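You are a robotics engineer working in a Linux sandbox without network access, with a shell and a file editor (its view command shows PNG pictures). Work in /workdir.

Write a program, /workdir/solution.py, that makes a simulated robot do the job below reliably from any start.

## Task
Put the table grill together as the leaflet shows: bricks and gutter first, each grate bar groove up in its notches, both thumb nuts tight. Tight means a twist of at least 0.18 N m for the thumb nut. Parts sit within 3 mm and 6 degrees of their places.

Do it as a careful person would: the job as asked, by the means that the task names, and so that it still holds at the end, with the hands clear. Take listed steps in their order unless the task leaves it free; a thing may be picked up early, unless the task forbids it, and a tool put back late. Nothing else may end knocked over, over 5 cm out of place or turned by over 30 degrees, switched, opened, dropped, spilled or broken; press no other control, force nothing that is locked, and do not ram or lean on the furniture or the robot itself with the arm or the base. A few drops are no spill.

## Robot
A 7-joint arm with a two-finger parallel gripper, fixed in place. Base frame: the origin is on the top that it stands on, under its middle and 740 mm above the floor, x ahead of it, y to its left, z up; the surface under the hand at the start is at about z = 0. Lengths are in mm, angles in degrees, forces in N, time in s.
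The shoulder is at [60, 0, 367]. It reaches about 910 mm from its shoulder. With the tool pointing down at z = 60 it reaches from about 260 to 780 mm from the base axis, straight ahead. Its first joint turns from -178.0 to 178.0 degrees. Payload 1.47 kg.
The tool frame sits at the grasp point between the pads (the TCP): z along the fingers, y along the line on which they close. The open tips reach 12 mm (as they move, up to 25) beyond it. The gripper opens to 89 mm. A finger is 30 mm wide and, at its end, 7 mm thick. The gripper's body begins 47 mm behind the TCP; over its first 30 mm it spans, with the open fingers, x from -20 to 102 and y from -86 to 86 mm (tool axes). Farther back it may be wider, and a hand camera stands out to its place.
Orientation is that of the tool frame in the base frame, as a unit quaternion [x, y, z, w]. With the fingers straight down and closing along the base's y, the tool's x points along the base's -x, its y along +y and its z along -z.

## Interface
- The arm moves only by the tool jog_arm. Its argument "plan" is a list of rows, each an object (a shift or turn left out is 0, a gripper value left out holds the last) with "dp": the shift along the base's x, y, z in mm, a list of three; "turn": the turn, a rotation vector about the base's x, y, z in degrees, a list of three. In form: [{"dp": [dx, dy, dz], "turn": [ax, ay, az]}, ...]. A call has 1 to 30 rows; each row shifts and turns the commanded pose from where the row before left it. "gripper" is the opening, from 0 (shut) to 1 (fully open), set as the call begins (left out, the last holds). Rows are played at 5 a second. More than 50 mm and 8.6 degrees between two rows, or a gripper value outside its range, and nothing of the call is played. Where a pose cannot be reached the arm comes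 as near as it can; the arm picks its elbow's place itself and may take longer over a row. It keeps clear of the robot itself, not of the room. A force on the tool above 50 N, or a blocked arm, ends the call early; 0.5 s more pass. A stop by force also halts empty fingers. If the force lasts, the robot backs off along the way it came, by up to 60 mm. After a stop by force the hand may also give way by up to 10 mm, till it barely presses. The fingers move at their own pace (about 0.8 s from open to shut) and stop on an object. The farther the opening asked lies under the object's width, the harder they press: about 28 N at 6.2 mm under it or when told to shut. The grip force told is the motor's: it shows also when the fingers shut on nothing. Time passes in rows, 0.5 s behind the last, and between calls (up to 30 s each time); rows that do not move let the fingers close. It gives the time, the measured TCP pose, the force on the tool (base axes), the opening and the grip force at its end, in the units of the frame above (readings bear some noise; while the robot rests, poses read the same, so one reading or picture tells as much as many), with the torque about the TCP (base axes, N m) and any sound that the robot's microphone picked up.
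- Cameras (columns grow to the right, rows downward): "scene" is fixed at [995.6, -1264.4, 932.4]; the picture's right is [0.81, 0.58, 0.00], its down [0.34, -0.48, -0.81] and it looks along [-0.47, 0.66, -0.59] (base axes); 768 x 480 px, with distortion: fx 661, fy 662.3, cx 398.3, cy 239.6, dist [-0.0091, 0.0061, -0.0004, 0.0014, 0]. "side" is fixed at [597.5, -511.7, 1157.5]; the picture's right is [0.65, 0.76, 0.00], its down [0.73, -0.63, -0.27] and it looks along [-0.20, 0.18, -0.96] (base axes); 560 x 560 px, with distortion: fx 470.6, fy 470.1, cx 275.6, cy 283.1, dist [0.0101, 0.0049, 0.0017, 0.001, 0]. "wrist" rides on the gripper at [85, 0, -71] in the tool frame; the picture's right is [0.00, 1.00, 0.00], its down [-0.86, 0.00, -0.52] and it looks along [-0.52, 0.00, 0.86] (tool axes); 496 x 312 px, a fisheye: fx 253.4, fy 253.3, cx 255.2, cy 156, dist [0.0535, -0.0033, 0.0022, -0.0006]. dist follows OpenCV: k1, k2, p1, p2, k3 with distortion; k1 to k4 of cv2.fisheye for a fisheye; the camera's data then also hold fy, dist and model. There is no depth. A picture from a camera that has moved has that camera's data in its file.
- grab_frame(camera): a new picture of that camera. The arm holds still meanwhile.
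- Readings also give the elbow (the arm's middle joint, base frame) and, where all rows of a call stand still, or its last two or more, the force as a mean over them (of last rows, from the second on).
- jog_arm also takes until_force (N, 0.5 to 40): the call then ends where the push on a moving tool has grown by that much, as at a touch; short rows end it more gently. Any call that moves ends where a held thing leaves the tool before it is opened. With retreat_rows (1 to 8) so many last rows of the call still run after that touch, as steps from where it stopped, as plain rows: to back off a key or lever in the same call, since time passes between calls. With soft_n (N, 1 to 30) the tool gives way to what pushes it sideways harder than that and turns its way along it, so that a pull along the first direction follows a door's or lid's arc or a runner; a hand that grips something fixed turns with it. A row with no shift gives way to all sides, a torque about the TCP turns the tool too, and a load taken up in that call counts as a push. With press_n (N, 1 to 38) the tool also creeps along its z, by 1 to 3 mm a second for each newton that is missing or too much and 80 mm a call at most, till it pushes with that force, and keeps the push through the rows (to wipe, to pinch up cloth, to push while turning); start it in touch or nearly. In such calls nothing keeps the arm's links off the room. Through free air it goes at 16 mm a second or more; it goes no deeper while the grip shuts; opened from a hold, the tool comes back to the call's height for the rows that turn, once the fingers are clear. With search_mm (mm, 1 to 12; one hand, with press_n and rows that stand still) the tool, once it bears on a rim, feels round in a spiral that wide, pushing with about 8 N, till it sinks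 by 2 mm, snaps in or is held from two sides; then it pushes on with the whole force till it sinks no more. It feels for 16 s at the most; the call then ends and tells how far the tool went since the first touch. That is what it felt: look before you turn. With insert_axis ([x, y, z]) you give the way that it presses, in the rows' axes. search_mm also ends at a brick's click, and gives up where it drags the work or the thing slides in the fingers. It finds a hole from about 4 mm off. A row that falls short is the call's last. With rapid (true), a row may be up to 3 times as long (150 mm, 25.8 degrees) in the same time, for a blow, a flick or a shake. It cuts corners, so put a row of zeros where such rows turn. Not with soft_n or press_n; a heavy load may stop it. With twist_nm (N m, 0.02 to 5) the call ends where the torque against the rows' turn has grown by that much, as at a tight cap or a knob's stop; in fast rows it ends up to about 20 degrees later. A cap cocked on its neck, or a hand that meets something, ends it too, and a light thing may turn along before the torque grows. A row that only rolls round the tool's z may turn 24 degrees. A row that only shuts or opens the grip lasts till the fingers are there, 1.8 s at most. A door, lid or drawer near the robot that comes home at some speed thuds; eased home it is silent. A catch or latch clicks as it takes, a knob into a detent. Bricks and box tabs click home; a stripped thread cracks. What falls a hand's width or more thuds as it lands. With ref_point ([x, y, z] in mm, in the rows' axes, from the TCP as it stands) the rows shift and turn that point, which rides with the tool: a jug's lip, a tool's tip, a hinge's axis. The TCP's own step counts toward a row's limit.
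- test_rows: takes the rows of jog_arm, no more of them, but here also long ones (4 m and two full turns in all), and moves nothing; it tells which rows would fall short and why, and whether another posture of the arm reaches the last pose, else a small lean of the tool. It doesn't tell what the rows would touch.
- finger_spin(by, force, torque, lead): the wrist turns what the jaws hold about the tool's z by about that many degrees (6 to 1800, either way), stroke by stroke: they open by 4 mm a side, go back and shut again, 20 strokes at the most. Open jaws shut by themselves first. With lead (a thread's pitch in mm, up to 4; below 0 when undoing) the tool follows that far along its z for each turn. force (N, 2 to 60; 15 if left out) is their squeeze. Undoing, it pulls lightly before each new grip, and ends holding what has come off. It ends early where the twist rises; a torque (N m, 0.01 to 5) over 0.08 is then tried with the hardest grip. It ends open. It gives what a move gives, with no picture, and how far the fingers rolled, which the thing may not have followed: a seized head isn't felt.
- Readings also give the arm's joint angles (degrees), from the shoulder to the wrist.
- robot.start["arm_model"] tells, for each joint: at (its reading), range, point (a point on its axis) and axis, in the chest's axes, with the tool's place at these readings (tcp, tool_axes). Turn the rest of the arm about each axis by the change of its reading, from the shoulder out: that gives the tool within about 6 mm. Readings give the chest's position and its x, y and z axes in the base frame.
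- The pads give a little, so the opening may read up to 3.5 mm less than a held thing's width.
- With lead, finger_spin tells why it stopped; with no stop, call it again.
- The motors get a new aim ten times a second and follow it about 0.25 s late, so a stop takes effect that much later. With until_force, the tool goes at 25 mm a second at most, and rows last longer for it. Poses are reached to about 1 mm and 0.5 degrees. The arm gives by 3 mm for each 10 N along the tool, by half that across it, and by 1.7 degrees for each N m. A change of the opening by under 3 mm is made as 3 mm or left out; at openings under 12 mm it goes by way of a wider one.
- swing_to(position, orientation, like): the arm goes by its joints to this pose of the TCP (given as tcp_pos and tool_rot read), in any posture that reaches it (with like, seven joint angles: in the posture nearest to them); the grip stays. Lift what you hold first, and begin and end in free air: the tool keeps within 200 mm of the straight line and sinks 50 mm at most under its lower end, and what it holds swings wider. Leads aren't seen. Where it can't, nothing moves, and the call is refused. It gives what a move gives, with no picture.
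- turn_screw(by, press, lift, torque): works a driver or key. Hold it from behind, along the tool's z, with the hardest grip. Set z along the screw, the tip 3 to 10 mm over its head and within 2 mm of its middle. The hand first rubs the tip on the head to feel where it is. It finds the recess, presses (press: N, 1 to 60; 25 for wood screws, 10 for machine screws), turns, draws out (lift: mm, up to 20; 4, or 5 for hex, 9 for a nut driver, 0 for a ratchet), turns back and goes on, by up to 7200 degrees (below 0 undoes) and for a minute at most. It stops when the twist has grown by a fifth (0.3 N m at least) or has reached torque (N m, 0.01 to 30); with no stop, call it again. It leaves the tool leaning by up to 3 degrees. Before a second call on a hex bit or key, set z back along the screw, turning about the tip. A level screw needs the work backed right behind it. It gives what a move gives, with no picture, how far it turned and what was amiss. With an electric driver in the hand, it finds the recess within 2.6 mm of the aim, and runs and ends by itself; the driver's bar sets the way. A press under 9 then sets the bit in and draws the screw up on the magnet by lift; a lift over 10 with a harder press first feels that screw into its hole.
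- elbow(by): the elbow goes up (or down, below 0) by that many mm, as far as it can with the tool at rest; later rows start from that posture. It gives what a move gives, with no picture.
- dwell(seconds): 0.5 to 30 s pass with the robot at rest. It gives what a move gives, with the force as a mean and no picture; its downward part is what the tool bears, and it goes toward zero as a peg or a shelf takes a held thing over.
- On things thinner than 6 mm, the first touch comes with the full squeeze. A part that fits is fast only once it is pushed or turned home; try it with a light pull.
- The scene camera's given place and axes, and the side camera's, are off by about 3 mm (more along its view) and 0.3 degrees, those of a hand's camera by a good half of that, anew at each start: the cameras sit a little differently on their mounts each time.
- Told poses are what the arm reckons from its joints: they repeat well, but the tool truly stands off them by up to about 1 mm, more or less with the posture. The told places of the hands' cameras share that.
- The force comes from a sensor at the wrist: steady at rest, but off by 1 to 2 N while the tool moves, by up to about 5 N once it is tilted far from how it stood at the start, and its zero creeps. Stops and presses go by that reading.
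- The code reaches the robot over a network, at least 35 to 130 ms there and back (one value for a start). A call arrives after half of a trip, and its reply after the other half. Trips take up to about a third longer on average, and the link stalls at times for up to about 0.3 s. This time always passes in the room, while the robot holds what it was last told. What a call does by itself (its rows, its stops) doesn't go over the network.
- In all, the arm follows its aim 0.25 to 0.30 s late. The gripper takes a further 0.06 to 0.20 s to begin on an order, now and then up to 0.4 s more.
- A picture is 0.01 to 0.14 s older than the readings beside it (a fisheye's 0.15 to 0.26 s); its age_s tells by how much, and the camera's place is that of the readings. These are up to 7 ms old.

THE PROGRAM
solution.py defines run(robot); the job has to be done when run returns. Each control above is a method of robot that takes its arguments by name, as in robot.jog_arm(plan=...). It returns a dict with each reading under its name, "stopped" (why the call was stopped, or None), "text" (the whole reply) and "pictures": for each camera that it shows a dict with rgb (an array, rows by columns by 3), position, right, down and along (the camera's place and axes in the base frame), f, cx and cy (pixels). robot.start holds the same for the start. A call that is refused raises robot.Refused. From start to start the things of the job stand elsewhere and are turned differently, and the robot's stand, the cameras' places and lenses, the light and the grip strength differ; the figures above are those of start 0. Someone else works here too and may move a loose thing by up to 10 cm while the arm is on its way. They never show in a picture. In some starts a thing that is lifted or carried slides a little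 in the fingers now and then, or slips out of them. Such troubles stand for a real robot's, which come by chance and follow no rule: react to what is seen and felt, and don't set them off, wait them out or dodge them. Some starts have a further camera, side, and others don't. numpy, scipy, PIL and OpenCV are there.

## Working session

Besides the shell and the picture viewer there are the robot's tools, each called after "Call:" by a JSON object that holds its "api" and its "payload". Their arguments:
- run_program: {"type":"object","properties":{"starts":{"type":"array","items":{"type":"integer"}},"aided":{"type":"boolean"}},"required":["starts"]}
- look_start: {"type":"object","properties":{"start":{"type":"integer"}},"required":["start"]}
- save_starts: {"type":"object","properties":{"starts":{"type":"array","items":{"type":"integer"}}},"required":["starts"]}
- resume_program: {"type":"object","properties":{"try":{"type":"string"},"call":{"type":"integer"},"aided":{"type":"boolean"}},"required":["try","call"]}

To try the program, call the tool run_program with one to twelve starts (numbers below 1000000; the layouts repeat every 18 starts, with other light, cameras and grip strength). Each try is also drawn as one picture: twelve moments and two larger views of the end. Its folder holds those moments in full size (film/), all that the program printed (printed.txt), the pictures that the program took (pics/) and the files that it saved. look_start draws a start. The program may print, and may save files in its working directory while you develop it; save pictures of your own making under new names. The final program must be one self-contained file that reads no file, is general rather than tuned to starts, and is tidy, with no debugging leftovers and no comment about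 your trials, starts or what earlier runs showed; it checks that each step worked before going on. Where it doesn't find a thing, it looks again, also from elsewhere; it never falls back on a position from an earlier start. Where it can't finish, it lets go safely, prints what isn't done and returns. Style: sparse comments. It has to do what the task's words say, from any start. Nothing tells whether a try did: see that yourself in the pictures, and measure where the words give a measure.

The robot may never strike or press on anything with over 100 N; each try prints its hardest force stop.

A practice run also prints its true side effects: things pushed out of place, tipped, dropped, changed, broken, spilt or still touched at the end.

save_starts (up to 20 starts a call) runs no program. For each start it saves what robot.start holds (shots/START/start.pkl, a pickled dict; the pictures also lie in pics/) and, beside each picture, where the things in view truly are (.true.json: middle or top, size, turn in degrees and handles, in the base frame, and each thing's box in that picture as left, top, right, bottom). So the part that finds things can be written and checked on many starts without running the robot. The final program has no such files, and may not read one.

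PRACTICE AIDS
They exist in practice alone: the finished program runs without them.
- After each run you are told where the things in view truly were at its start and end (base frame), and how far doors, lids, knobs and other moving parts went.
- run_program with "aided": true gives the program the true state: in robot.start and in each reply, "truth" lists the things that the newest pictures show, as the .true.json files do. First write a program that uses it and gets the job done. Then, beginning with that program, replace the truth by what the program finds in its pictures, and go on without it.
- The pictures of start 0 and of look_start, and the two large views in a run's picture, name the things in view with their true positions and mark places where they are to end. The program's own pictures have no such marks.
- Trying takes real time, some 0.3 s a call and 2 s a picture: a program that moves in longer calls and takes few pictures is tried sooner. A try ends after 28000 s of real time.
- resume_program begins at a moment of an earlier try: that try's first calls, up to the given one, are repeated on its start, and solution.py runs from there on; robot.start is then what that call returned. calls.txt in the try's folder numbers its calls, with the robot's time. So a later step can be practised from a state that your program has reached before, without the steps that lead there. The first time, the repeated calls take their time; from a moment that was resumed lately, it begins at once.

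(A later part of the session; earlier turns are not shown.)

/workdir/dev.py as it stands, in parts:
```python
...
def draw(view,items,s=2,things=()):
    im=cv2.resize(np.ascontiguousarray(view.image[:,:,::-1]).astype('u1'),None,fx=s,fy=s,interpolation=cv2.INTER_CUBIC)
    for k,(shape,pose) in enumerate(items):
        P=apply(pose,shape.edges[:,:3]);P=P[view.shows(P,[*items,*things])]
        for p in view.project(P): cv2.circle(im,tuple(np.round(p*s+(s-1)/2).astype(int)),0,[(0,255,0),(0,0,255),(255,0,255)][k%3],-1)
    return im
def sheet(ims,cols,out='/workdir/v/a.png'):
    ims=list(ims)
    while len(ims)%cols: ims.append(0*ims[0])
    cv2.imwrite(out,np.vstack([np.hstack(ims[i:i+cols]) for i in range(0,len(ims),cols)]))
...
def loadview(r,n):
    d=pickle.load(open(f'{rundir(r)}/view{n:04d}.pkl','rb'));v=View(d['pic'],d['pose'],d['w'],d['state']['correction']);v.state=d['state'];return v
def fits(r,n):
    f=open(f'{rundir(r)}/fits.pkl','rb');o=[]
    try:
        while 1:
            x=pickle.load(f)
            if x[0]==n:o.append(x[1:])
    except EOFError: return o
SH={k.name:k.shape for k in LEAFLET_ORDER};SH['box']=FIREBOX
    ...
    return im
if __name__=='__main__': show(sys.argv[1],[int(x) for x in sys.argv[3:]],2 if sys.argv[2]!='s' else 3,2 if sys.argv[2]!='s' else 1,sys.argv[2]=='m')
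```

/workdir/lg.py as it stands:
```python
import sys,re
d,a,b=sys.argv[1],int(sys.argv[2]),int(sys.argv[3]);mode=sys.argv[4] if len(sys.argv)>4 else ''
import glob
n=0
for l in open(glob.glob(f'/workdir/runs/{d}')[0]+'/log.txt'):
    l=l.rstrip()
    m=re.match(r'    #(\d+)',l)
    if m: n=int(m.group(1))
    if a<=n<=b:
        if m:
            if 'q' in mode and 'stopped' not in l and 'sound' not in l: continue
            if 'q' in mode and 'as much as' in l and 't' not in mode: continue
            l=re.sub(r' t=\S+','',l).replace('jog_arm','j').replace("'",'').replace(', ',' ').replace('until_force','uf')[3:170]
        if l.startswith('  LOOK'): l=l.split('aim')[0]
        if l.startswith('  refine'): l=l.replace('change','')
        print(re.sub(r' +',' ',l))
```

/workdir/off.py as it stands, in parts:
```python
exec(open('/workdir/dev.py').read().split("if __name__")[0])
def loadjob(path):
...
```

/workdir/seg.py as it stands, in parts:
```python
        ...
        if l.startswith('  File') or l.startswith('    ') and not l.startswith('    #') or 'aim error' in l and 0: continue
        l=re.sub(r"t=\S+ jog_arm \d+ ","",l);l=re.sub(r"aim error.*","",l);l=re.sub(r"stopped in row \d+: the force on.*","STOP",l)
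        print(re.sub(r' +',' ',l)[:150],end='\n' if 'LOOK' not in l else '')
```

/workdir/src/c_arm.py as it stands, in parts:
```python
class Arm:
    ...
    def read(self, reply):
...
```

```bash
cd /workdir && python lg.py 024_start28 126 142 | grep -v TRY | cut -c1-170 | head -34; rm -f v/a.png; python dev.py 024_start28 m 108 113 130 ; python lg.py 024_start24 56 58
```

```text
 #126 j 3 {} p=[451.9 -396.7 57.3] w=54.0/27.7 F=[-2.2 0.6 -7.9] M=[-0.05 -0.2 -0.01]
 #127 j 5 {} p=[453.6 -398.1 192.9] w=54.0/27.3 F=[-0.2 -0.3 -1.7] M=[0.04 -0.03 -0.01]
 HELD True
 #128 swing_to 0 {} p=[311.0 -211.8 192.6] w=54.0/27.0 F=[-0.1 0.1 -1.9] M=[-0.02 -0.02 0.0]
 #129 j 2 {} p=[311.2 -212.0 192.6] w=54.0/27.6 F=[-0.2 0.2 -2.0] M=[-0.04 -0.04 -0.01]
 LOOK 130 
 TRUE in hand firebrick [ 1.08 0.18 25.6 ] yaw -0 tilt 0
 refine firebrick share 0.71 [-1.08 0.46 0.45 -0.02 -0.02 -0.06] at [ 310.66 -211.08 154.64] -90.89
 INHAND firebrick 0.71 lifted
 refine box share 0.30 [ 0.21 0.67 0. -0. -0. 0.07] at [ 309.26 -291.81 0.03] 89.31
 search box [0.39]
 refine box share 0.28 [-1.43 3.73 0. -0. -0. -1.86] at [ 305.52 -293.19 0.03] 87.45
 refine box share 0.11 [-3.42 -0.51 0. -0. 0. -0.39] at [ 308.16 -211.48 0.03] 84.96
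 #131 swing_to 0 {} p=[451.9 -398.5 192.9] w=54.0/27.2 F=[-0.1 -0.2 -1.8] M=[0.01 -0.02 0.0]
 #132 j 5 {} p=[459.2 -402.6 83.8] w=54.0/27.6 F=[5.1 -1.7 11.3] M=[-0.27 0.3 0.15]
 #133 j 1 {} p=[459.2 -402.5 83.4] w=54.0/27.3 F=[5.2 -2.2 10.9] M=[-0.26 0.28 0.16]
 #134 j 7 {uf: 2} p=[459.2 -402.2 82.5] w=54.0/27.3 F=[-0.1 -0.3 -1.7] M=[0.04 -0.05 0.01] stopped in row 2: the force on the tool changed by as much as was aske
 #135 j 30 {uf: 1.5} p=[459.5 -402.3 82.3] w=54.0/27.9 F=[-0.1 -0.2 -1.7] M=[0.03 -0.04 0.01] stopped in row 4: the force on the tool changed by as much as was aske
 #136 j 1 {} p=[458.6 -402.0 94.4] w=54.0/27.1 F=[0.0 -0.3 -1.8] M=[0.03 -0.01 0.0]
 #137 j 30 {uf: 1.5} p=[459.4 -402.3 82.4] w=54.0/27.1 F=[-0.1 -0.3 -2.0] M=[0.03 -0.02 0.0] stopped in row 18: the force on the tool changed by as much as was ask
 #138 j 1 {} p=[459.4 -402.4 85.1] w=54.0/27.3 F=[-0.5 -0.1 -2.3] M=[0.0 -0.08 0.0]
 #139 j 1 {uf: 3} p=[458.9 -401.6 85.1] w=54.0/27.4 F=[-0.4 -0.3 -2.1] M=[0.03 -0.08 0.0]
 #140 j 30 {uf: 1.5} p=[458.9 -401.8 82.5] w=54.0/27.1 F=[-0.4 0.2 -2.0] M=[-0.03 -0.09 0.0] stopped in row 7: the force on the tool changed by as much as was aske
 #141 j 1 {} p=[458.8 -401.9 85.3] w=54.0/27.8 F=[-0.1 0.1 -1.7] M=[-0.02 -0.03 0.0]
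 #142 j 2 {uf: 3} p=[458.9 -403.2 85.5] w=54.0/27.4 F=[-0.2 0.0 -1.8] M=[-0.01 -0.04 0.0]
 #56 j 3 {gripper: 0.7432432432432433} p=[240.8 -315.2 191.0] w=66.4/0.2 F=[0.0 0.0 0.2] M=[0.01 0.0 0.0]
 #57 swing_to 0 {} p=[471.8 -376.0 191.4] w=66.4/0.1 F=[-0.2 -0.1 0.4] M=[0.02 -0.02 0.01]
 #58 j 2 {} p=[471.7 -375.9 191.6] w=66.4/0.1 F=[0.0 0.0 0.4] M=[0.01 0.0 0.01]
 LOOK 59 
 search firebrick [1.87]
 refine firebrick share 0.97 [-0.71 0.18 -0. 0. -0. 0.05] at [ 471.9 -376.14 0. ] 164.09
```

View /workdir/v/a.png

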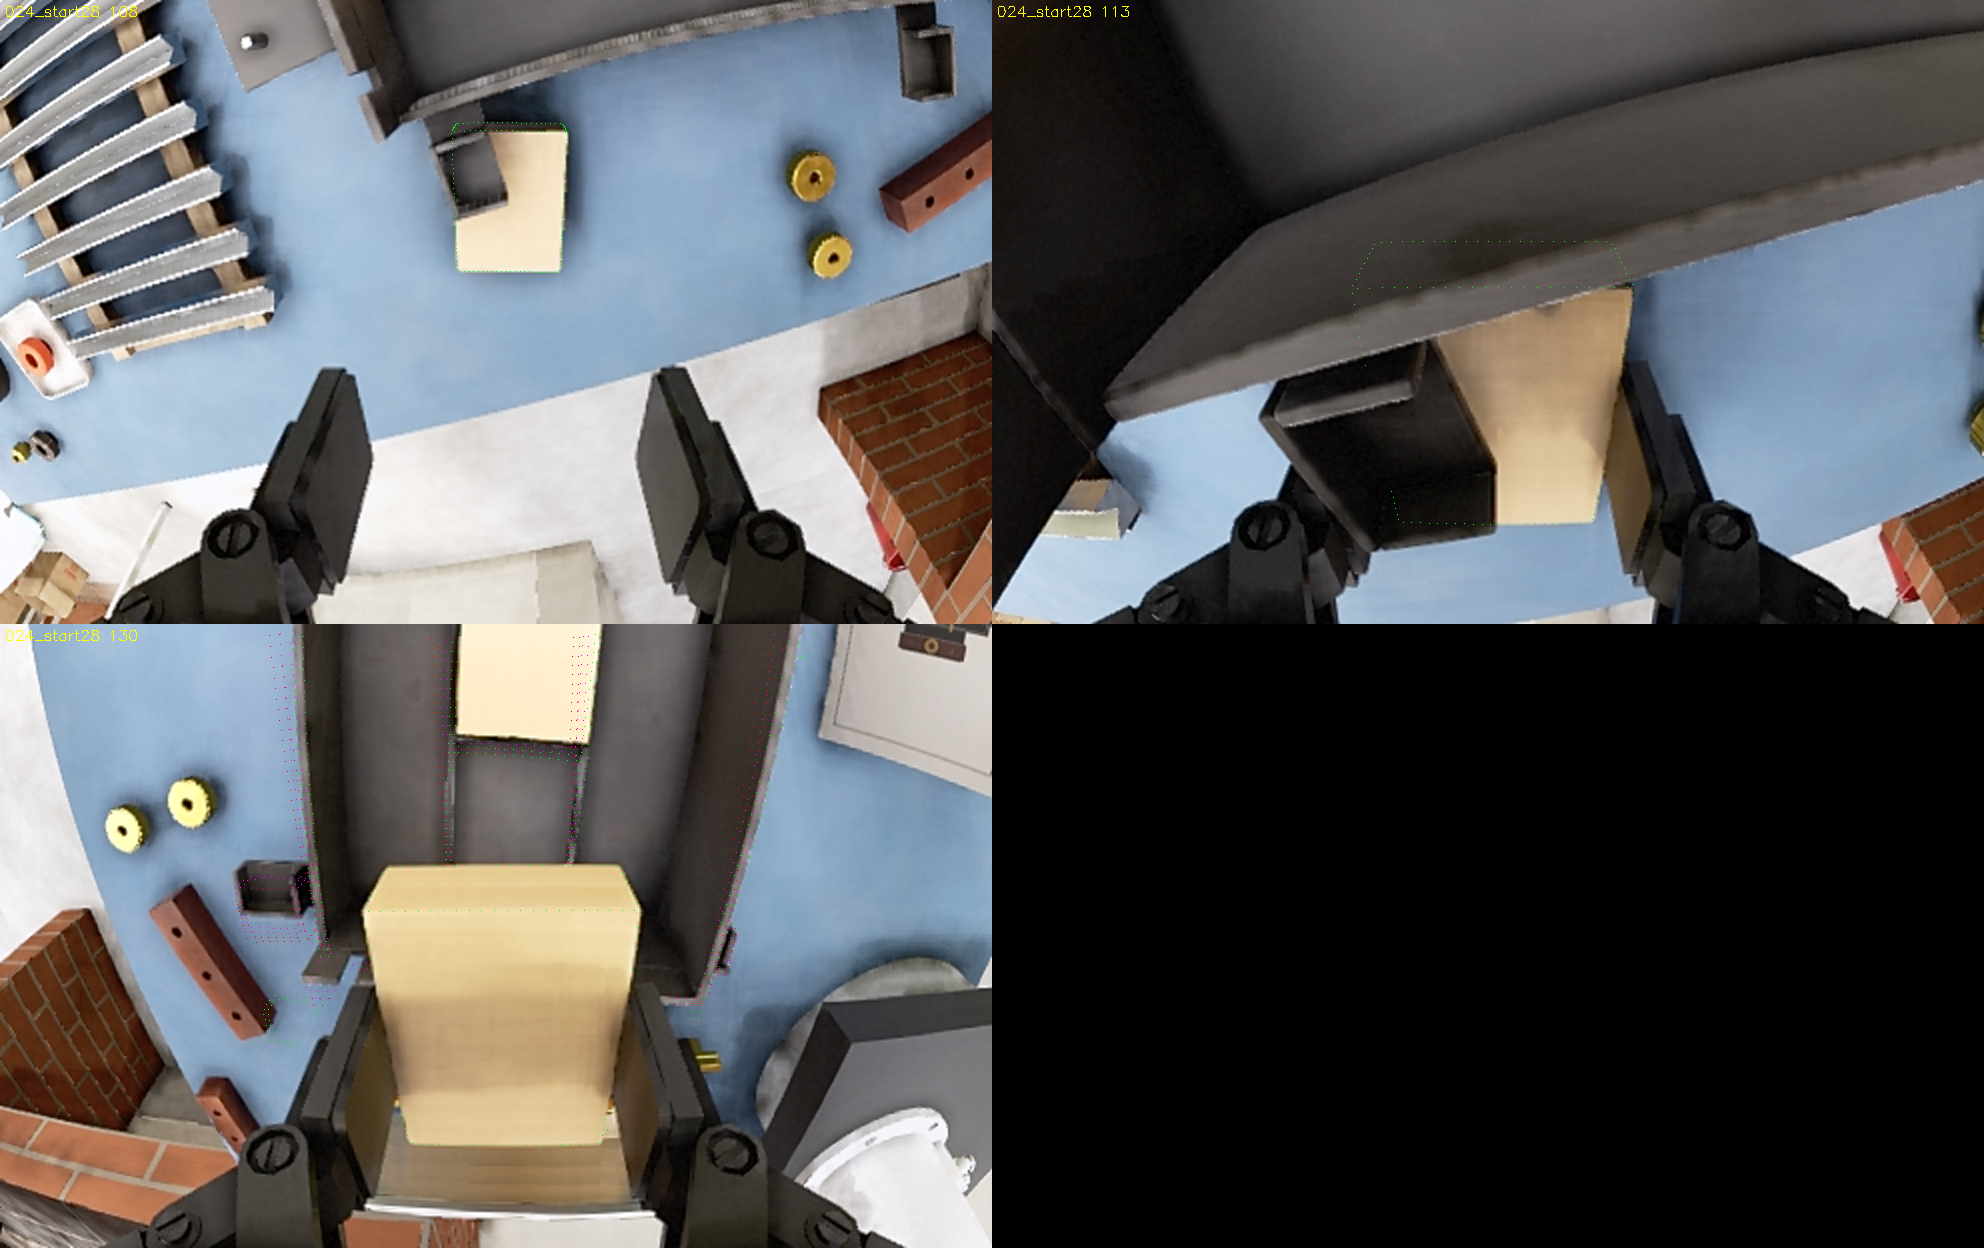

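```bash
cd /workdir && for s in 22 23 29; do grep -n -B3 "left the tool" runs/024_start$s/log.txt | grep -E "#|INHAND" | sed -E 's/^[0-9]+[-:] +//; s/ t=[0-9.]+//' | cut -c1-190 | awk '/left the/{print prev; print} {prev=$0}'; done; grep -h INHAND runs/024*/log.txt | awk '{k=$(NF-2)" "$NF; a[k]=a[k]" "$(NF-1)} END{for(k in a) print k, a[k]}' | python -c "
import sys
for l in sorted(sys.stdin):
    w=l.split();v=sorted(map(float,w[2:]));print(w[:2],len(v),v[:9],v[len(v)//2])"
```

```text
#63 jog_arm 5 {} p=[503.8, -376.1, 191.6] w=54.0/25.3 F=[0.2, 0.1, -1.5] M=[-0.03, 0.03, 0.0] 
#64 swing_to 0 {} p=[448.5, -388.3, 196.1] w=4.0/2.5 F=[-0.3, -0.4, 0.3] M=[0.02, 0.0, 0.01] the held thing left the tool; the commanded pose is now the measured o heard=thud
INHAND notched rail 0.62 grasp
#265 jog_arm 4 {} p=[361.3, -66.3, 68.9] w=58.4/1.9 F=[-0.2, 0.3, 0.4] M=[-0.04, -0.03, -0.01] stopped in row 4: the held thing left the tool; the commanded pose is 
#535 jog_arm 3 {} p=[331.8, -219.5, 159.9] w=16.0/25.7 F=[0.2, -0.4, -0.6] M=[0.05, -0.01, -0.01] 
#536 jog_arm 1 {} p=[331.3, -219.2, 182.9] w=0.0/19.5 F=[0.0, -0.3, 0.3] M=[0.04, 0.0, 0.0] stopped in row 1: the held thing left the tool; the commanded pose is 
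#100 jog_arm 5 {} p=[535.4, -303.0, 191.1] w=53.8/27.4 F=[0.1, 0.0, -1.6] M=[0.0, 0.02, -0.01] 
#101 swing_to 0 {} p=[401.2, -281.4, 208.4] w=15.6/2.3 F=[-0.1, -0.3, -0.3] M=[0.02, -0.01, -0.01] the held thing left the tool; the commanded pose is now the measured o heard=thud
#222 jog_arm 3 {} p=[306.0, -18.1, 68.7] w=72.5/26.6 F=[-0.1, -0.1, -2.7] M=[0.02, -0.01, -0.01] 
#223 jog_arm 5 {} p=[306.7, -18.9, 159.5] w=0.0/14.0 F=[-0.1, 0.0, 0.0] M=[0.01, 0.0, 0.0] stopped in row 4: the held thing left the tool; the commanded pose is 
INHAND grate bar 0.87 grasp
#319 jog_arm 4 {} p=[474.8, -632.0, 69.9] w=0.0/22.0 F=[0.0, 0.0, 0.1] M=[0.04, -0.02, 0.0] stopped in row 4: the held thing left the tool; the commanded pose is 
#568 jog_arm 3 {} p=[561.6, -128.5, 58.2] w=23.8/0.4 F=[0.0, -0.6, 0.1] M=[0.1, -0.01, -0.01] 
#569 jog_arm 5 {} p=[561.8, -128.6, 65.2] w=0.0/20.3 F=[-0.1, -0.4, 0.1] M=[0.07, -0.02, -0.01] stopped in row 1: the held thing left the tool; the commanded pose is 
#324 jog_arm 3 {} p=[155.2, -690.9, 70.6] w=16.1/27.8 F=[-0.1, -0.1, -2.1] M=[-0.01, -0.01, 0.0] 
#325 jog_arm 4 {} p=[155.2, -691.4, 178.9] w=0.0/20.1 F=[-0.3, 0.3, -0.7] M=[-0.05, -0.04, 0.0] stopped in row 4: the held thing left the tool; the commanded pose is 
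['bar', 'grasp'] 54 [0.3, 0.3, 0.3, 0.55, 0.56, 0.6, 0.62, 0.64, 0.67] 0.87
['bar', 'lifted'] 50 [0.0, 0.0, 0.0, 0.45, 0.48, 0.54, 0.55, 0.57, 0.57] 0.92
['firebrick', 'grasp'] 26 [0.15, 0.22, 0.85, 0.89, 0.91, 0.94, 0.95, 0.95, 0.96] 0.97
['firebrick', 'lifted'] 23 [0.62, 0.71, 0.93, 0.93, 0.94, 0.94, 0.95, 0.95, 0.96] 0.98
['gutter', 'grasp'] 7 [0.7, 0.74, 0.89, 0.93, 0.94, 0.97, 0.98] 0.93
['gutter', 'lifted'] 7 [0.77, 0.86, 0.92, 0.93, 0.95, 0.95, 0.98] 0.93
['handle', 'grasp'] 11 [0.8, 0.9, 0.9, 0.92, 0.93, 0.94, 0.95, 0.95, 0.96] 0.94
['handle', 'lifted'] 10 [0.85, 0.85, 0.92, 0.93, 0.94, 0.97, 0.97, 0.99, 0.99] 0.97
['nut', 'grasp'] 11 [0.34, 0.55, 0.67, 0.69, 0.7, 0.7, 0.75, 0.76, 0.77] 0.7
['nut', 'lifted'] 10 [0.54, 0.6, 0.62, 0.65, 0.7, 0.75, 0.75, 0.76, 0.81] 0.75
['rail', 'grasp'] 16 [0.0, 0.0, 0.0, 0.0, 0.0, 0.6, 0.61, 0.62, 0.66] 0.66
['rail', 'lifted'] 12 [0.46, 0.64, 0.67, 0.69, 0.69, 0.72, 0.74, 0.75, 0.77] 0.74
['shield', 'grasp'] 6 [0.33, 0.72, 0.72, 0.73, 0.84, 0.85] 0.73
['shield', 'lifted'] 5 [0.56, 0.69, 0.78, 0.79, 0.84] 0.78
```

```bash
cd /workdir && grep -n "DONE" runs/024_start22/log.txt | tr '\n' ' '; python lg.py 024_start22 440 537 q | grep -v "^ search" | cut -c1-140 | awk '/TRY/{n++; if(n>5&&n<19) next} {print}'
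```

```text
170:DONE firebrick call 52 real 108 238:DONE firebrick call 93 real 172 290:DONE firebrick call 122 real 217 489:DONE fat gutter call 255 real 449 580:DONE notched rail call 302 real 525 633:DONE notched rail call 328 real 572 683:DONE grate bar call 350 real 607 730:DONE grate bar call 372 real 647 773:DONE grate bar call 394 real 689 819:DONE grate bar call 416 real 725 865:DONE grate bar call 438 real 761 910:DONE grate bar call 460 real 795  LOOK 442 
 refine grate bar share 0.92 [-4.49 0.9 -0. -0. -0. -0.06] at [ 306.48 -598.49 12. ] -100.78
 slide 0.25
 refine grate bar share 0.92 [-0.25 0. -0. 0. -0. -0. ] at [ 306.48 -598.49 12. ] -100.78
 refine grate bar share 0.09 [-1. 1.02 -0. -0. -0. -0.04] at [ 289.95 -597.95 12. ] -100.76
 slide -0.25
 refine grate bar share 0.09 [ 0.13 0. -0. -0. -0. 0. ] at [ 289.97 -597.83 12. ] -100.76
 LOOK 447 
 TRUE in hand grate bar [-23. -1.22 28.13] yaw -0 tilt 0
 TRUE in hand grate bar [-22.1 35.27 28.18] yaw -0 tilt 0
 refine grate bar share 0.88 [-0.23 0.25 0.12 -0.01 -0. 0.09] at [ 306.49 -598.21 11.91] -100.96
 INHAND grate bar 0.88 grasp
 HELD True
 LOOK 452 
 TRUE in hand grate bar [-22.76 -0.12 29.1 ] yaw 0 tilt 0
 refine grate bar share 0.76 [-0.02 -0.06 -0.06 0. 0.03 -0.06] at [ 309.71 -249.72 154.93] -175.44
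 INHAND grate bar 0.76 lifted
 refine box share 0.86 [ 0.25 -0.22 -0. 0. -0. 0.06] at [ 293.64 -296.15 0. ] 94.63
 box off [ 0.25 -0.22 0.06]
 TRY uvz [-0.22 -0.33 0.33] rot [0.01 0. 0.04] F [ 0.3 -0.02 0.8 ] M [ 0.05 -0. 0.01]
 LOWER True 1
 LOOK 460 
 refine grate bar share 0.67 [-0.29 0.04 0.02 0. -0.01 -0.06] at [ 310.12 -250. 84.02] -175.48
 SEATED True
DONE grate bar call 460 real 795
 plan grate bar grip 0 take psi -101 give psi 5
 LOOK 464 
 refine grate bar share 0.92 [-0.1 -0.24 -0. 0. -0. -0.09] at [ 271.2 -591.77 12. ] -100.80
 slide 0.25
 refine grate bar share 0.92 [-0.23 -0. -0. 0. -0. 0. ] at [ 271.19 -591.78 12. ] -100.80
 refine grate bar share 0.04 [-0. -0.38 -0. -0. -0. -0.55] at [ 255.04 -591.83 12. ] -101.26
 slide -1.00
 refine grate bar share 0.05 [ 0.15 -0.31 0. -0. -0. 0.36] at [ 254.9 -590.94 12. ] -100.90
 LOOK 469 
 TRUE in hand grate bar [-22.13 -1.2 28.26] yaw -0 tilt 0
 refine grate bar share 0.83 [-0.01 0.18 0.18 -0.01 -0.01 0.03] at [ 271.65 -591.76 11.89] -100.74
 INHAND grate bar 0.83 grasp
 HELD True
 LOOK 474 
 TRUE in hand grate bar [-20.62 -0.48 33.2 ] yaw 0 tilt 4
 refine grate bar share 0.62 [-0.52 0.23 -0.23 -0.01 0.04 -0.03] at [ 307.1 -220.04 155.03] 4.58
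 INHAND grate bar 0.62 lifted
 refine box share 0.86 [-0.02 0.13 0. -0. 0. 0.01] at [ 293.32 -296.45 0. ] 94.58
 box off [-0.02 0.13 0.01]
 TRY uvz [-0.01 -0.08 7.15] rot [0.18 0.13 0. ] F [-0.03 -0.4 0.3 ] M [0.06 0.03 0.01]
 TRY uvz [-0.23 -0.37 6.85] rot [0.18 0.02 0. ] F [ 0.2 -0.02 0.5 ] M [ 0.04 0.04 -0. ]
 TRY uvz [0.03 0.31 7.05] rot [0.18 0.13 0. ] F [ 0.06 -0.51 0.7 ] M [0.08 0.04 0.01]
 TRY uvz [-0.41 -0.15 7.45] rot [0.18 0.02 0. ] F [ 0.29 -0.12 -0.6 ] M [-0.01 0.05 -0. ]
 TRY uvz [ 1.36 -1.8 8.15] rot [0.07 0.13 0. ] F [-1.03 -0.32 -0.1 ] M [-0.05 -0.02 -0.01]
 TRY uvz [0.15 1.81 6.45] rot [0.29 0.13 0. ] F [-0.31 -0.18 0.2 ] M [ 0.05 -0.04 -0.01]
 TRY uvz [-1.87 -2.04 9.25] rot [ 0.06 -0.09 -0.23] F [ 0.99 -0.18 -0.4 ] M [-0. -0.03 -0.01]
 LOWER False 20
 #536 j 1 {} p=[331.3 -219.2 182.9] w=0.0/19.5 F=[0.0 -0.3 0.3] M=[0.04 0.0 0.0] stopped in row 1: the held thing left the tool; the command
Traceback (most recent call last):
 File "solution.py", line 1048, in run
 if not any(p.seat is seat for p in job.parts): job.install(kind, seat)
 ~~~~~~~~~~~^^^^^^^^^^^^
 File "solution.py", line 970, in g
 r = f(*a, **k)
 File "solution.py", line 934, in install
 if self.carry(part, plan, seat):
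 ~~~~~~~~~~^^^^^^^^^^^^^^^^^^
 File "solution.py", line 926, in carry
 self.put_back(part, plan.grip, home)
 ~~~~~~~~~~~~~^^^^^^^^^^^^^^^^^^^^^^^
 File "solution.py", line 970, in g
 r = f(*a, **k)
 File "solution.py", line 875, in put_back
 self.rise(part)
 ~~~~~~~~~^^^^^^
 File "solution.py", line 865, in rise
 self.arm.move(self.above(pose @ inv(part.held), pose))
 ~~~~~~~~~~~~~^^^^^^^^^^^^^^^^^^^^^^^^^^^^^^^^^^^^^^^^^
 File "solution.py", line 386, in move
 self.read(self.robot.jog_arm(plan=rows[first:first + 30], **options))
 ~~~~~~~~~^^^^^^^^^^^^^^^^^^^^^^^^^^^^^^^^^^^^^^^^^^^^^^^^^^^^^^^^^^^^
 File "solution.py", line 339, in read
 raise Lost("a part slipped out of the fingers")
<run_path>.Lost: a part slipped out of the fingers
```

```bash
cd /workdir && grep -B4 "INHAND.* 0.[0-3]" runs/024_start2[3567]/log.txt | grep -E "LOOK|INHAND|TRUE|refine" | sed -E 's/runs.024_start//; s/.log.txt//; s/aim error.*//; s/ +/ /g' | cut -c1-130 | head -60
```

```text
23- LOOK 209 
23- TRUE in hand notched rail [-0.04 0.1 23.7 ] yaw -0 tilt 0
23- TRUE in hand wind shield [45.39 -0.1 -5.04] yaw -0 tilt 1
23- refine notched rail share 0.00 change [-0.73 -0. -0.81 -0. -0. 0.01] at [306.13 -19.14 6.81] 6.06
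23: INHAND notched rail 0.00 grasp
23- LOOK 221 
23- TRUE in hand notched rail [ 1.82 -0.05 23.2 ] yaw 0 tilt 0
23- TRUE in hand wind shield [47.1 -0.66 -5.79] yaw 0 tilt 1
23- refine notched rail share 0.00 change [-0.93 -0. -1.07 0.08 -0. -0.06] at [306.18 -19.22 7.07] 5.74
23: INHAND notched rail 0.00 grasp
23- LOOK 235 
23- TRUE in hand notched rail [ 1.53 0.12 23.2 ] yaw 0 tilt 0
23- TRUE in hand wind shield [45. -1.67 -5.66] yaw 0 tilt 2
23- refine notched rail share 0.00 change [ 0. -0. 0. -0. -0. 0.] at [307.98 -20.4 6. ] 5.68
23: INHAND notched rail 0.00 grasp
25- LOOK 162 
25- TRUE in hand notched rail [ 0.31 -0.25 23.7 ] yaw 0 tilt 0
25- TRUE in hand wind shield [45.48 -1.17 -5.31] yaw 0 tilt 1
25- refine notched rail share 0.00 change [-0.63 -0. -0.7 0.28 -0. -0.25] at [300.18 -46.17 6.71] 4.06
25: INHAND notched rail 0.00 grasp
25- LOOK 174 
25- TRUE in hand notched rail [ 0.63 -0.42 23.1 ] yaw 0 tilt 0
25- TRUE in hand wind shield [45.79 -1.34 -5.91] yaw 0 tilt 1
25- refine notched rail share 0.00 change [-0.34 0. -0.37 -0.05 -0. 0.05] at [300.54 -45.58 6.37] 3.76
25: INHAND notched rail 0.00 grasp
25- LOOK 244 
25- TRUE in hand grate bar [-33.59 0.17 21.3 ] yaw 0 tilt 0
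25- refine grate bar share 0.00 change [ 0.05 0.14 -0.05 -0.01 0.01 0.04] at [ 289.39 -387.25 155.28] -179.34
25: INHAND grate bar 0.00 lifted
25- LOOK 267 
25- TRUE in hand grate bar [-33.3 -0.37 21.79] yaw 0 tilt 0
25- refine grate bar share 0.00 change [-0. 0.13 0. -0.01 0. 0.09] at [ 289.55 -386.82 155.01] -179.36
25: INHAND grate bar 0.00 lifted
25- LOOK 290 
25- TRUE in hand grate bar [-31.99 0.34 21.11] yaw 0 tilt 0
25- refine grate bar share 0.00 change [-0. 0.03 0. -0. 0. 0.02] at [ 289.59 -387.56 154.94] -179.19
25: INHAND grate bar 0.00 lifted
25- LOOK 566 
25- TRUE in hand wind shield [-29.71 0.58 49.56] yaw 0 tilt 1
25- refine wind shield share 0.33 change [-0.42 0.15 0.15 -0. -0.02 0.09] at [294.46 0.37 5.93] 3.81
25: INHAND wind shield 0.33 grasp
26- LOOK 457 
26- refine thumb nut share 0.34 change [-0.07 -0.05 -0.19 0. -0.03 -0. ] at [ 444.89 -215.58 0.19] -120.00
26: INHAND thumb nut 0.34 grasp
27- TRUE in hand grate bar [-20.16 -0.83 28.13] yaw -0 tilt 0
27- TRUE in hand grate bar [-20.87 34.29 28.18] yaw -0 tilt 0
27- TRUE in hand grate bar [-20.53 70.34 28.23] yaw -0 tilt 0
27- refine grate bar share 0.30 change [-0.14 0.04 0.1 -0. -0.02 -0.05] at [ 361.26 -617.53 11.94] -93.68
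27: INHAND grate bar 0.30 grasp
27- LOOK 385 
27- TRUE in hand grate bar [-20.76 0.41 28.27] yaw -0 tilt 0
27- refine grate bar share 0.30 change [-0.12 -0.06 0.17 0. -0.03 -0.08] at [ 183.58 -605.77 11.8 ] -93.65
27: INHAND grate bar 0.30 grasp
27- LOOK 397 
27- TRUE in hand grate bar [-20.27 0.1 28.07] yaw 0 tilt 0
27- refine grate bar share 0.30 change [-0.26 0.03 0.23 -0. -0.04 -0.02] at [ 183.19 -605.74 11.75] -93.22
27: INHAND grate bar 0.30 grasp
```

```bash
cd /workdir && rm -f v/a.png && python - <<'EOF'
exec(open('/workdir/dev.py').read().split("if __name__")[0])
ims=[]
for r,n in(('024_start23',209),('024_start25',244),('024_start25',566),('024_start27',385),('024_start26',457),('024_start22',474)):
    v=loadview(r,n);im=draw(v,[(SH[k],q) for k,p,q in fits(r,n)][:1],2)[:,190:830];im=np.ascontiguousarray(im);cv2.putText(im,f'{r} {n}',(4,16),0,0.5,(0,255,255),1);ims.append(im)
sheet(ims,3)
EOF
python lg.py 024_start25 305 312 q | cut -c1-120;  python lg.py 024_start25 500 545 q | cut -c1-120 | head -50
```

```text
 LOOK 307 
 search grate bar [1.21 0.39]
 refine grate bar share 0.92 [-1.83 -0. -0. -0. -0. -0.35] at [ 413.13 -640.54 12. ] 89.13
 slide 0.25
 refine grate bar share 0.88 [-0.21 -0. -0. 0. -0. 0. ] at [ 413.13 -640.5 12. ] 89.13
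 refine grate bar share 0.55 [ 2.22 0.08 0. -0. 0. -0.54] at [ 429.09 -658.49 12. ] 88.93
 slide 0.25
 refine grate bar share 0.55 [-0.18 0.01 0. -0. 0. -0.02] at [ 429.07 -658.42 12. ] 88.92
 LOOK 312 
 TRUE in hand grate bar [-19.1 70.91 27.8 ] yaw 1 tilt 0
 TRUE in hand grate bar [-21.3 -0.06 28. ] yaw -0 tilt 0
 TRUE in hand grate bar [-20.93 -37.07 28.11] yaw 1 tilt 0
 TRUE in hand grate bar [-20.54 -73.08 28.21] yaw 1 tilt 0
 refine grate bar share 0.97 [ 0.14 0.31 -0.08 -0.01 0.03 0.15] at [ 413.29 -640.35 12.07] 88.87
 INHAND grate bar 0.97 grasp
 LOOK 501 
 search grate bar [0.51 0.39]
 refine grate bar share 0.00 [-0.08 2.22 0. -0. 0. 0.47] at [323.47 7.35 12. ] 8.07
 slide -5.75
 refine grate bar share 0.00 [-0. 1.82 0. -0. 0. -2.36] at [317.52 8.35 12. ] 5.71
 refine grate bar share 0.00 [ 0.35 -0.36 -0. 0. 0. 0.45] at [310.22 24.82 12. ] 4.05
 slide 2.00
 refine grate bar share 0.00 [ 0.04 0. -0. 0. 0. -0. ] at [312.25 24.96 12. ] 4.05
 search grate bar [0.85]
 refine grate bar share 0.42 [-1.23 0.14 -0. -0. 0. -0.12] at [310.61 1.23 12. ] 3.47
 slide -2.25
 refine grate bar share 0.50 [-0.06 -0.01 -0. -0. 0. 0.01] at [308.3 1.08 12. ] 3.49
 LOOK 504 
 search grate bar [0.85 0.72 0.68]
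 refine grate bar share 0.44 [-1.06 -2.82 -0. -0. 0. -0.65] at [ 483.74 -665.99 12. ] 89.35
 slide -0.00
 refine grate bar share 0.50 [-0.05 -0.01 -0. -0. 0. -0.01] at [ 483.75 -666.05 12. ] 89.34
 refine grate bar share 0.00 [-0.12 -0.58 -0. -0. -0. 0.28] at [ 151.5 -569.04 12. ] 92.05
 slide -0.50
 refine grate bar share 0.00 [-0. -0. -0. -0. 0. -0.01] at [ 151.52 -569.54 12. ] 92.04
 refine grate bar share 0.00 [ 0. 0.32 0. 0. -0. -0.23] at [ 522.6 -672.93 12. ] 89.77
 slide 3.50
 refine grate bar share 0.00 [0. 0.01 0. 0. 0. 0.03] at [ 522.61 -669.43 12. ] 89.81
 LOOK 507 
 search grate bar [0.8 0.75 0.69]
 refine grate bar share 0.12 [-3.01 0.56 0. -0. -0. 0.55] at [ 353. -255.4 12. ] 92.35
 slide -0.75
 refine grate bar share 0.12 [ 0.12 0.01 -0. 0. 0. 0.03] at [ 353.02 -256.04 12. ] 92.37
 refine grate bar share 0.46 [ 0.38 -0.4 -0. -0. 0. -0.14] at [439.85 141.22 12. ] -0.14
 slide -0.50
 refine grate bar share 0.46 [ 0.39 0.01 -0. -0. 0. -0.01] at [439.74 141.23 12. ] -0.15
 refine grate bar share 0.02 [ 0.19 -1.37 -0. -0. -0. -0.07] at [ 556.84 -162.19 12. ] 89.93
 slide -0.75
 refine grate bar share 0.02 [ 0.01 0.01 -0. -0. -0. -0.01] at [ 556.83 -162.94 12. ] 89.92
 LOOK 510 
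 search grate bar [1.12 0.83]
 refine grate bar share 0.08 [ 2.96 -1.68 -0. 0. -0. -0.09] at [542.6 -15.73 12. ] 89.91
 slide 5.00
 refine grate bar share 0.05 [ 0.21 -0.01 -0. 0. -0. -0. ] at [542.61 -10.52 12. ] 89.91
 LOOK 513 
 search grate bar [1.22 1.17 1.16 0.95 0.62]
 refine grate bar share 0.07 [-4.74 -0.36 -0. 0. 0. -0.19] at [245.35 135.98 12. ] 179.81
 slide -0.50
 refine grate bar share 0.06 [-0.24 0. -0. 0. 0. 0.01] at [246.09 135.98 12. ] 179.81
 refine grate bar share 0.94 [ 2.07 -6.48 -0. 0. 0. 0.06] at [309.07 25.29 12. ] 3.66
 slide -0.25
 refine grate bar share 0.94 [ 0.25 -0.02 -0. 0. 0. -0. ] at [309.07 25.27 12. ] 3.66
 refine grate bar share 0.00 [-0. 0. 0. 0. 0. 0.] at [ 242.61 -292.38 12. ] 1.80
 slide -0.00
 refine grate bar share 0.00 [-0. 0. 0. 0. 0. 0.] at [ 242.61 -292.38 12. ] 1.80
```

View /workdir/v/a.png

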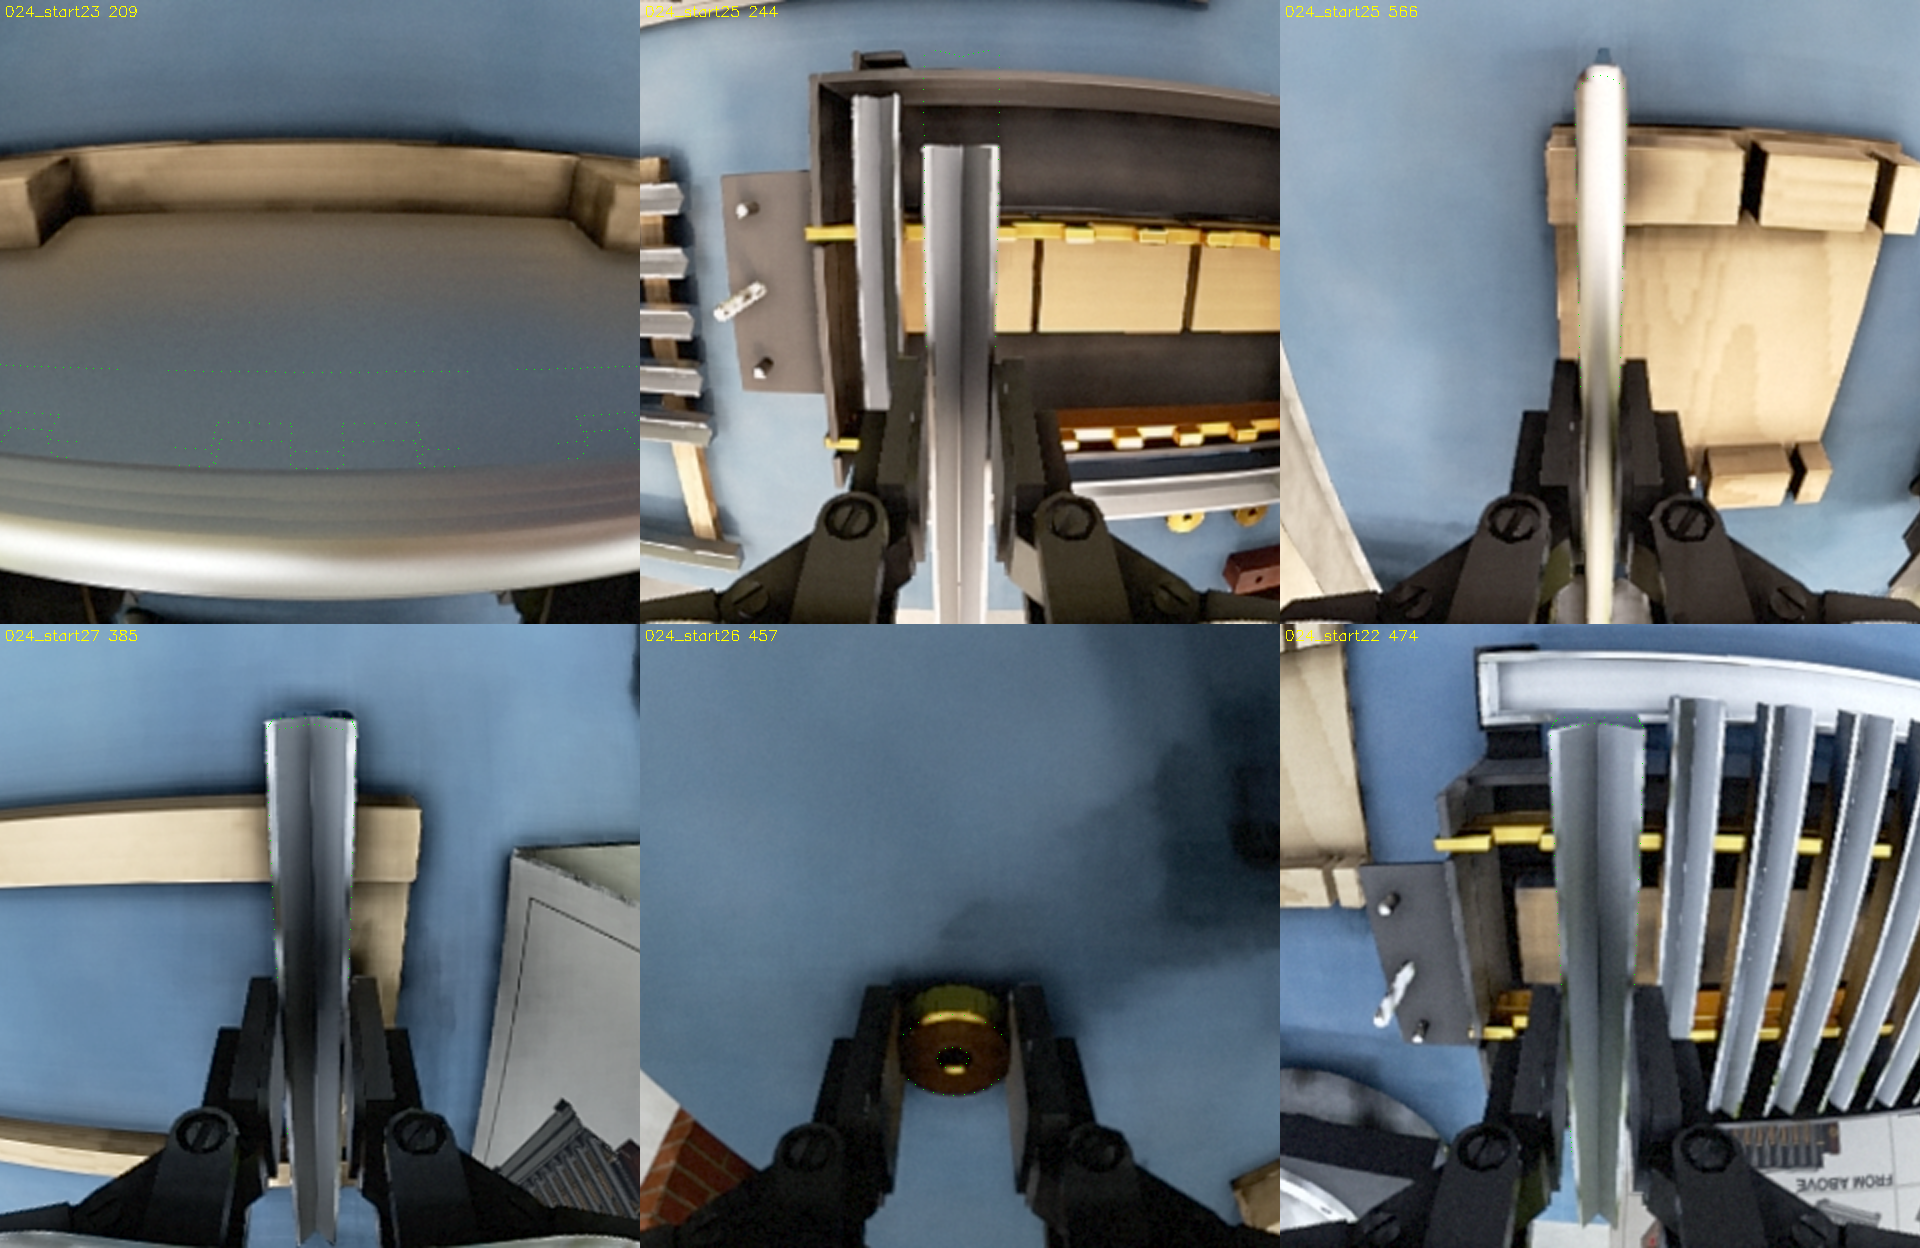

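```bash
cd /workdir && python lg.py 024_start25 13 36 q | grep -A12 "search grate" | cut -c1-110 | head -40; python lg.py 024_start25 224 245 q | cut -c1-120 | head -40
```

```text
 search grate bar [1.35 1.34 1.33 1.32 1.3 1.18 1.11 0.84 0.74 0.71 0.62]
 refine grate bar share 0.85 [ 0.22 -0.73 0. -0. -0. -0.48] at [ 375.65 -638.71 12. ] 89.52
 slide -0.25
 refine grate bar share 0.86 [ 0.22 -0. 0. -0. -0. -0. ] at [ 375.65 -638.74 12. ] 89.51
 refine grate bar share 0.79 [ 1.16 -0.67 -0. 0. -0. -0.57] at [ 267.59 -637.78 12. ] 89.43
 slide -0.00
 refine grate bar share 0.76 [ 0.05 -0. -0. 0. -0. -0. ] at [ 267.59 -637.72 12. ] 89.43
 refine grate bar share 0.12 [ 2.64 -1.01 0. -0. -0. -0.54] at [ 339.93 -650.29 12. ] 89.46
 slide -8.00
 refine grate bar share 0.15 [-0.1 -0.01 0. -0. -0. -0.03] at [ 339.86 -658.39 12. ] 89.43
 refine grate bar share 0.73 [-1.16 -0.6 -0. 0. -0. -0.63] at [ 303.52 -638.09 12. ] 89.37
 slide -0.25
 refine grate bar share 0.72 [ 0.21 0.01 -0. 0. -0. 0. ] at [ 303.51 -638.12 12. ] 89.38
--
 search grate bar [1.1 0.73 0.65]
 refine grate bar share 0.02 [ 0.07 -0.87 -0. -0. -0. 0. ] at [ 556.34 -166.31 12. ] 90.00
 slide -0.25
 refine grate bar share 0.02 [ 0. -0. -0. -0. -0. 0.] at [ 556.34 -166.56 12. ] 90.00
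 refine grate bar share 0.37 [-7.47 0.06 -0. 0. 0. 0.75] at [522.94 139.33 12. ] 178.95
 slide -1.00
 refine grate bar share 0.41 [ 0.27 -0.05 -0. 0. 0. 0.02] at [523.67 139.36 12. ] 178.98
 LOOK 30 
 search grate bar [1.26 1.13 0.84 0.61]
 refine grate bar share 0.19 [-0.7 0.71 0. -0. -0. -0.14] at [343.62 76.6 12. ] 179.86
 slide 0.25
 refine grate bar share 0.20 [-0.11 0.04 -0. -0. 0. 0.04] at [343.47 76.56 12. ] 179.90
 refine grate bar share 0.00 [ 2.66 -1.95 -0. 0. -0. -0.08] at [542.86 -12.03 12. ] 89.92
 slide 6.75
 refine grate bar share 0.08 [ 0.1 0. -0. 0. -0. 0.01] at [542.87 -5.18 12. ] 89.93
 LOOK 33 
 search grate bar [1.33 1.08 1.01 0.84 0.69 0.64]
 refine grate bar share 0.55 [ 0.07 -3.96 -0. 0. 0. -1.74] at [309.05 25.68 12. ] 3.66
 slide -0.75
 refine grate bar share 0.58 [ 0.71 -0.02 -0. 0. 0. -0.01] at [309.02 25.66 12. ] 3.66
 refine grate bar share 0.00 [ 0.03 0.37 -0. -0. -0. -0.13] at [284.64 135.99 12. ] -0.13
 slide 2.75
 refine grate bar share 0.03 [ 0.03 -0.02 -0. -0. -0. 0.01] at [287.43 135.96 12. ] -0.13
 refine grate bar share 0.00 [0. 0. 0. 0. 0. 0.] at [ 346.61 -310.38 12. ] 90.00
 slide 0.00
 refine grate bar share 0.00 [-0. 1.78 0. -0. 0. -0.71] at [ 344.82 -310.38 12. ] 89.29
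 LOOK 226 
 refine grate bar share 0.94 [0.55 0.17 0.01 0. 0. 0.08] at [ 289.52 -417.36 83.96] -179.29
 SEATED True
DONE grate bar call 226 real 416
 plan grate bar grip 1 take psi -91 give psi -179
 LOOK 230 
 search grate bar []
 search grate bar [1.24 1.04 0.81 0.8 0.74 0.62]
 refine grate bar share 0.96 [-0.52 0.36 -0. -0. -0. 0.06] at [ 339.34 -638.15 12. ] -90.61
 slide -0.00
 refine grate bar share 0.96 [-0.01 0. -0. -0. -0. 0. ] at [ 339.34 -638.13 12. ] -90.61
 refine grate bar share 0.39 [ 2.46 0.54 0. -0. -0. 0.08] at [ 375.49 -645.13 12. ] -90.59
 slide -6.25
 refine grate bar share 0.92 [-0.24 0. 0. -0. -0. -0.01] at [ 375.56 -638.64 12. ] -90.60
 refine grate bar share 0.48 [ 0.11 2. -0. 0. -0. 0.79] at [ 482.97 -708.8 12. ] -89.88
 slide 5.25
 refine grate bar share 0.39 [-0.32 0. -0. 0. -0. 0.15] at [ 482.99 -713.73 12. ] -89.74
 refine grate bar share 0.00 [ 0. 0.03 0. -0. -0. 0.75] at [ 531.01 -640.66 12. ] -89.93
 slide -8.00
 refine grate bar share 0.00 [ 0. -0.02 -0. 0. -0. 0.03] at [ 530.97 -632.66 12. ] -89.89
 plan grate bar grip 1 take psi -91 give psi -179
 LOOK 234 
 search grate bar [0.83 0.51 0.31]
 refine grate bar share 0.77 [ 2.82 1.41 0. -0. 0. 0.16] at [ 411.21 -657.49 12. ] -90.46
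 slide 2.75
 refine grate bar share 0.71 [ 0.32 0. 0. -0. 0. -0. ] at [ 411.19 -660.56 12. ] -90.46
 refine grate bar share 0.09 [ 1.28 0.83 -0. 0. -0. -0.25] at [ 426.65 -637.94 12. ] -90.87
 slide 2.75
 refine grate bar share 0.04 [ 0.15 0.01 -0. 0. -0. 0.01] at [ 426.62 -640.84 12. ] -90.86
 refine grate bar share 0.36 [-2.44 1.26 -0. -0. 0. 2.16] at [ 395.21 -634.27 12. ] -90.46
 slide -4.00
 refine grate bar share 0.56 [ 0.29 0.01 -0. -0. 0. 0.01] at [ 395.25 -630.56 12. ] -90.45
 LOOK 239 
 TRUE in hand grate bar [-33.22 -72.09 21.16] yaw 0 tilt 0
 TRUE in hand grate bar [-32.8 -0.1 21.11] yaw 0 tilt 0
 TRUE in hand grate bar [-32.59 35.9 21.09] yaw 0 tilt 0
 TRUE in hand grate bar [-33.35 71.91 20.81] yaw 0 tilt 0
 refine grate bar share 0.56 [-0.74 0.14 -0.01 -0.01 -0.02 0.13] at [ 411.69 -659.85 11.82] -90.44
 INHAND grate bar 0.56 grasp
 HELD True
```

```bash
cd /workdir && rm -f v/a.png && python - <<'EOF'
exec(open('/workdir/dev.py').read().split("if __name__")[0])
ims=[]
for r,n in(('024_start25',24),('024_start25',230),('024_start25',234),('024_start25',239)):
    v=loadview(r,n);im=draw(v,[(SH[k],q) for k,p,q in fits(r,n)][1::2][:9] if n!=239 else [(SH[k],q) for k,p,q in fits(r,n)],2);cv2.putText(im,f'{r} {n}',(4,16),0,0.5,(0,255,255),1);ims.append(im)
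sheet(ims,2)
EOF
```

```text
(no output)
```

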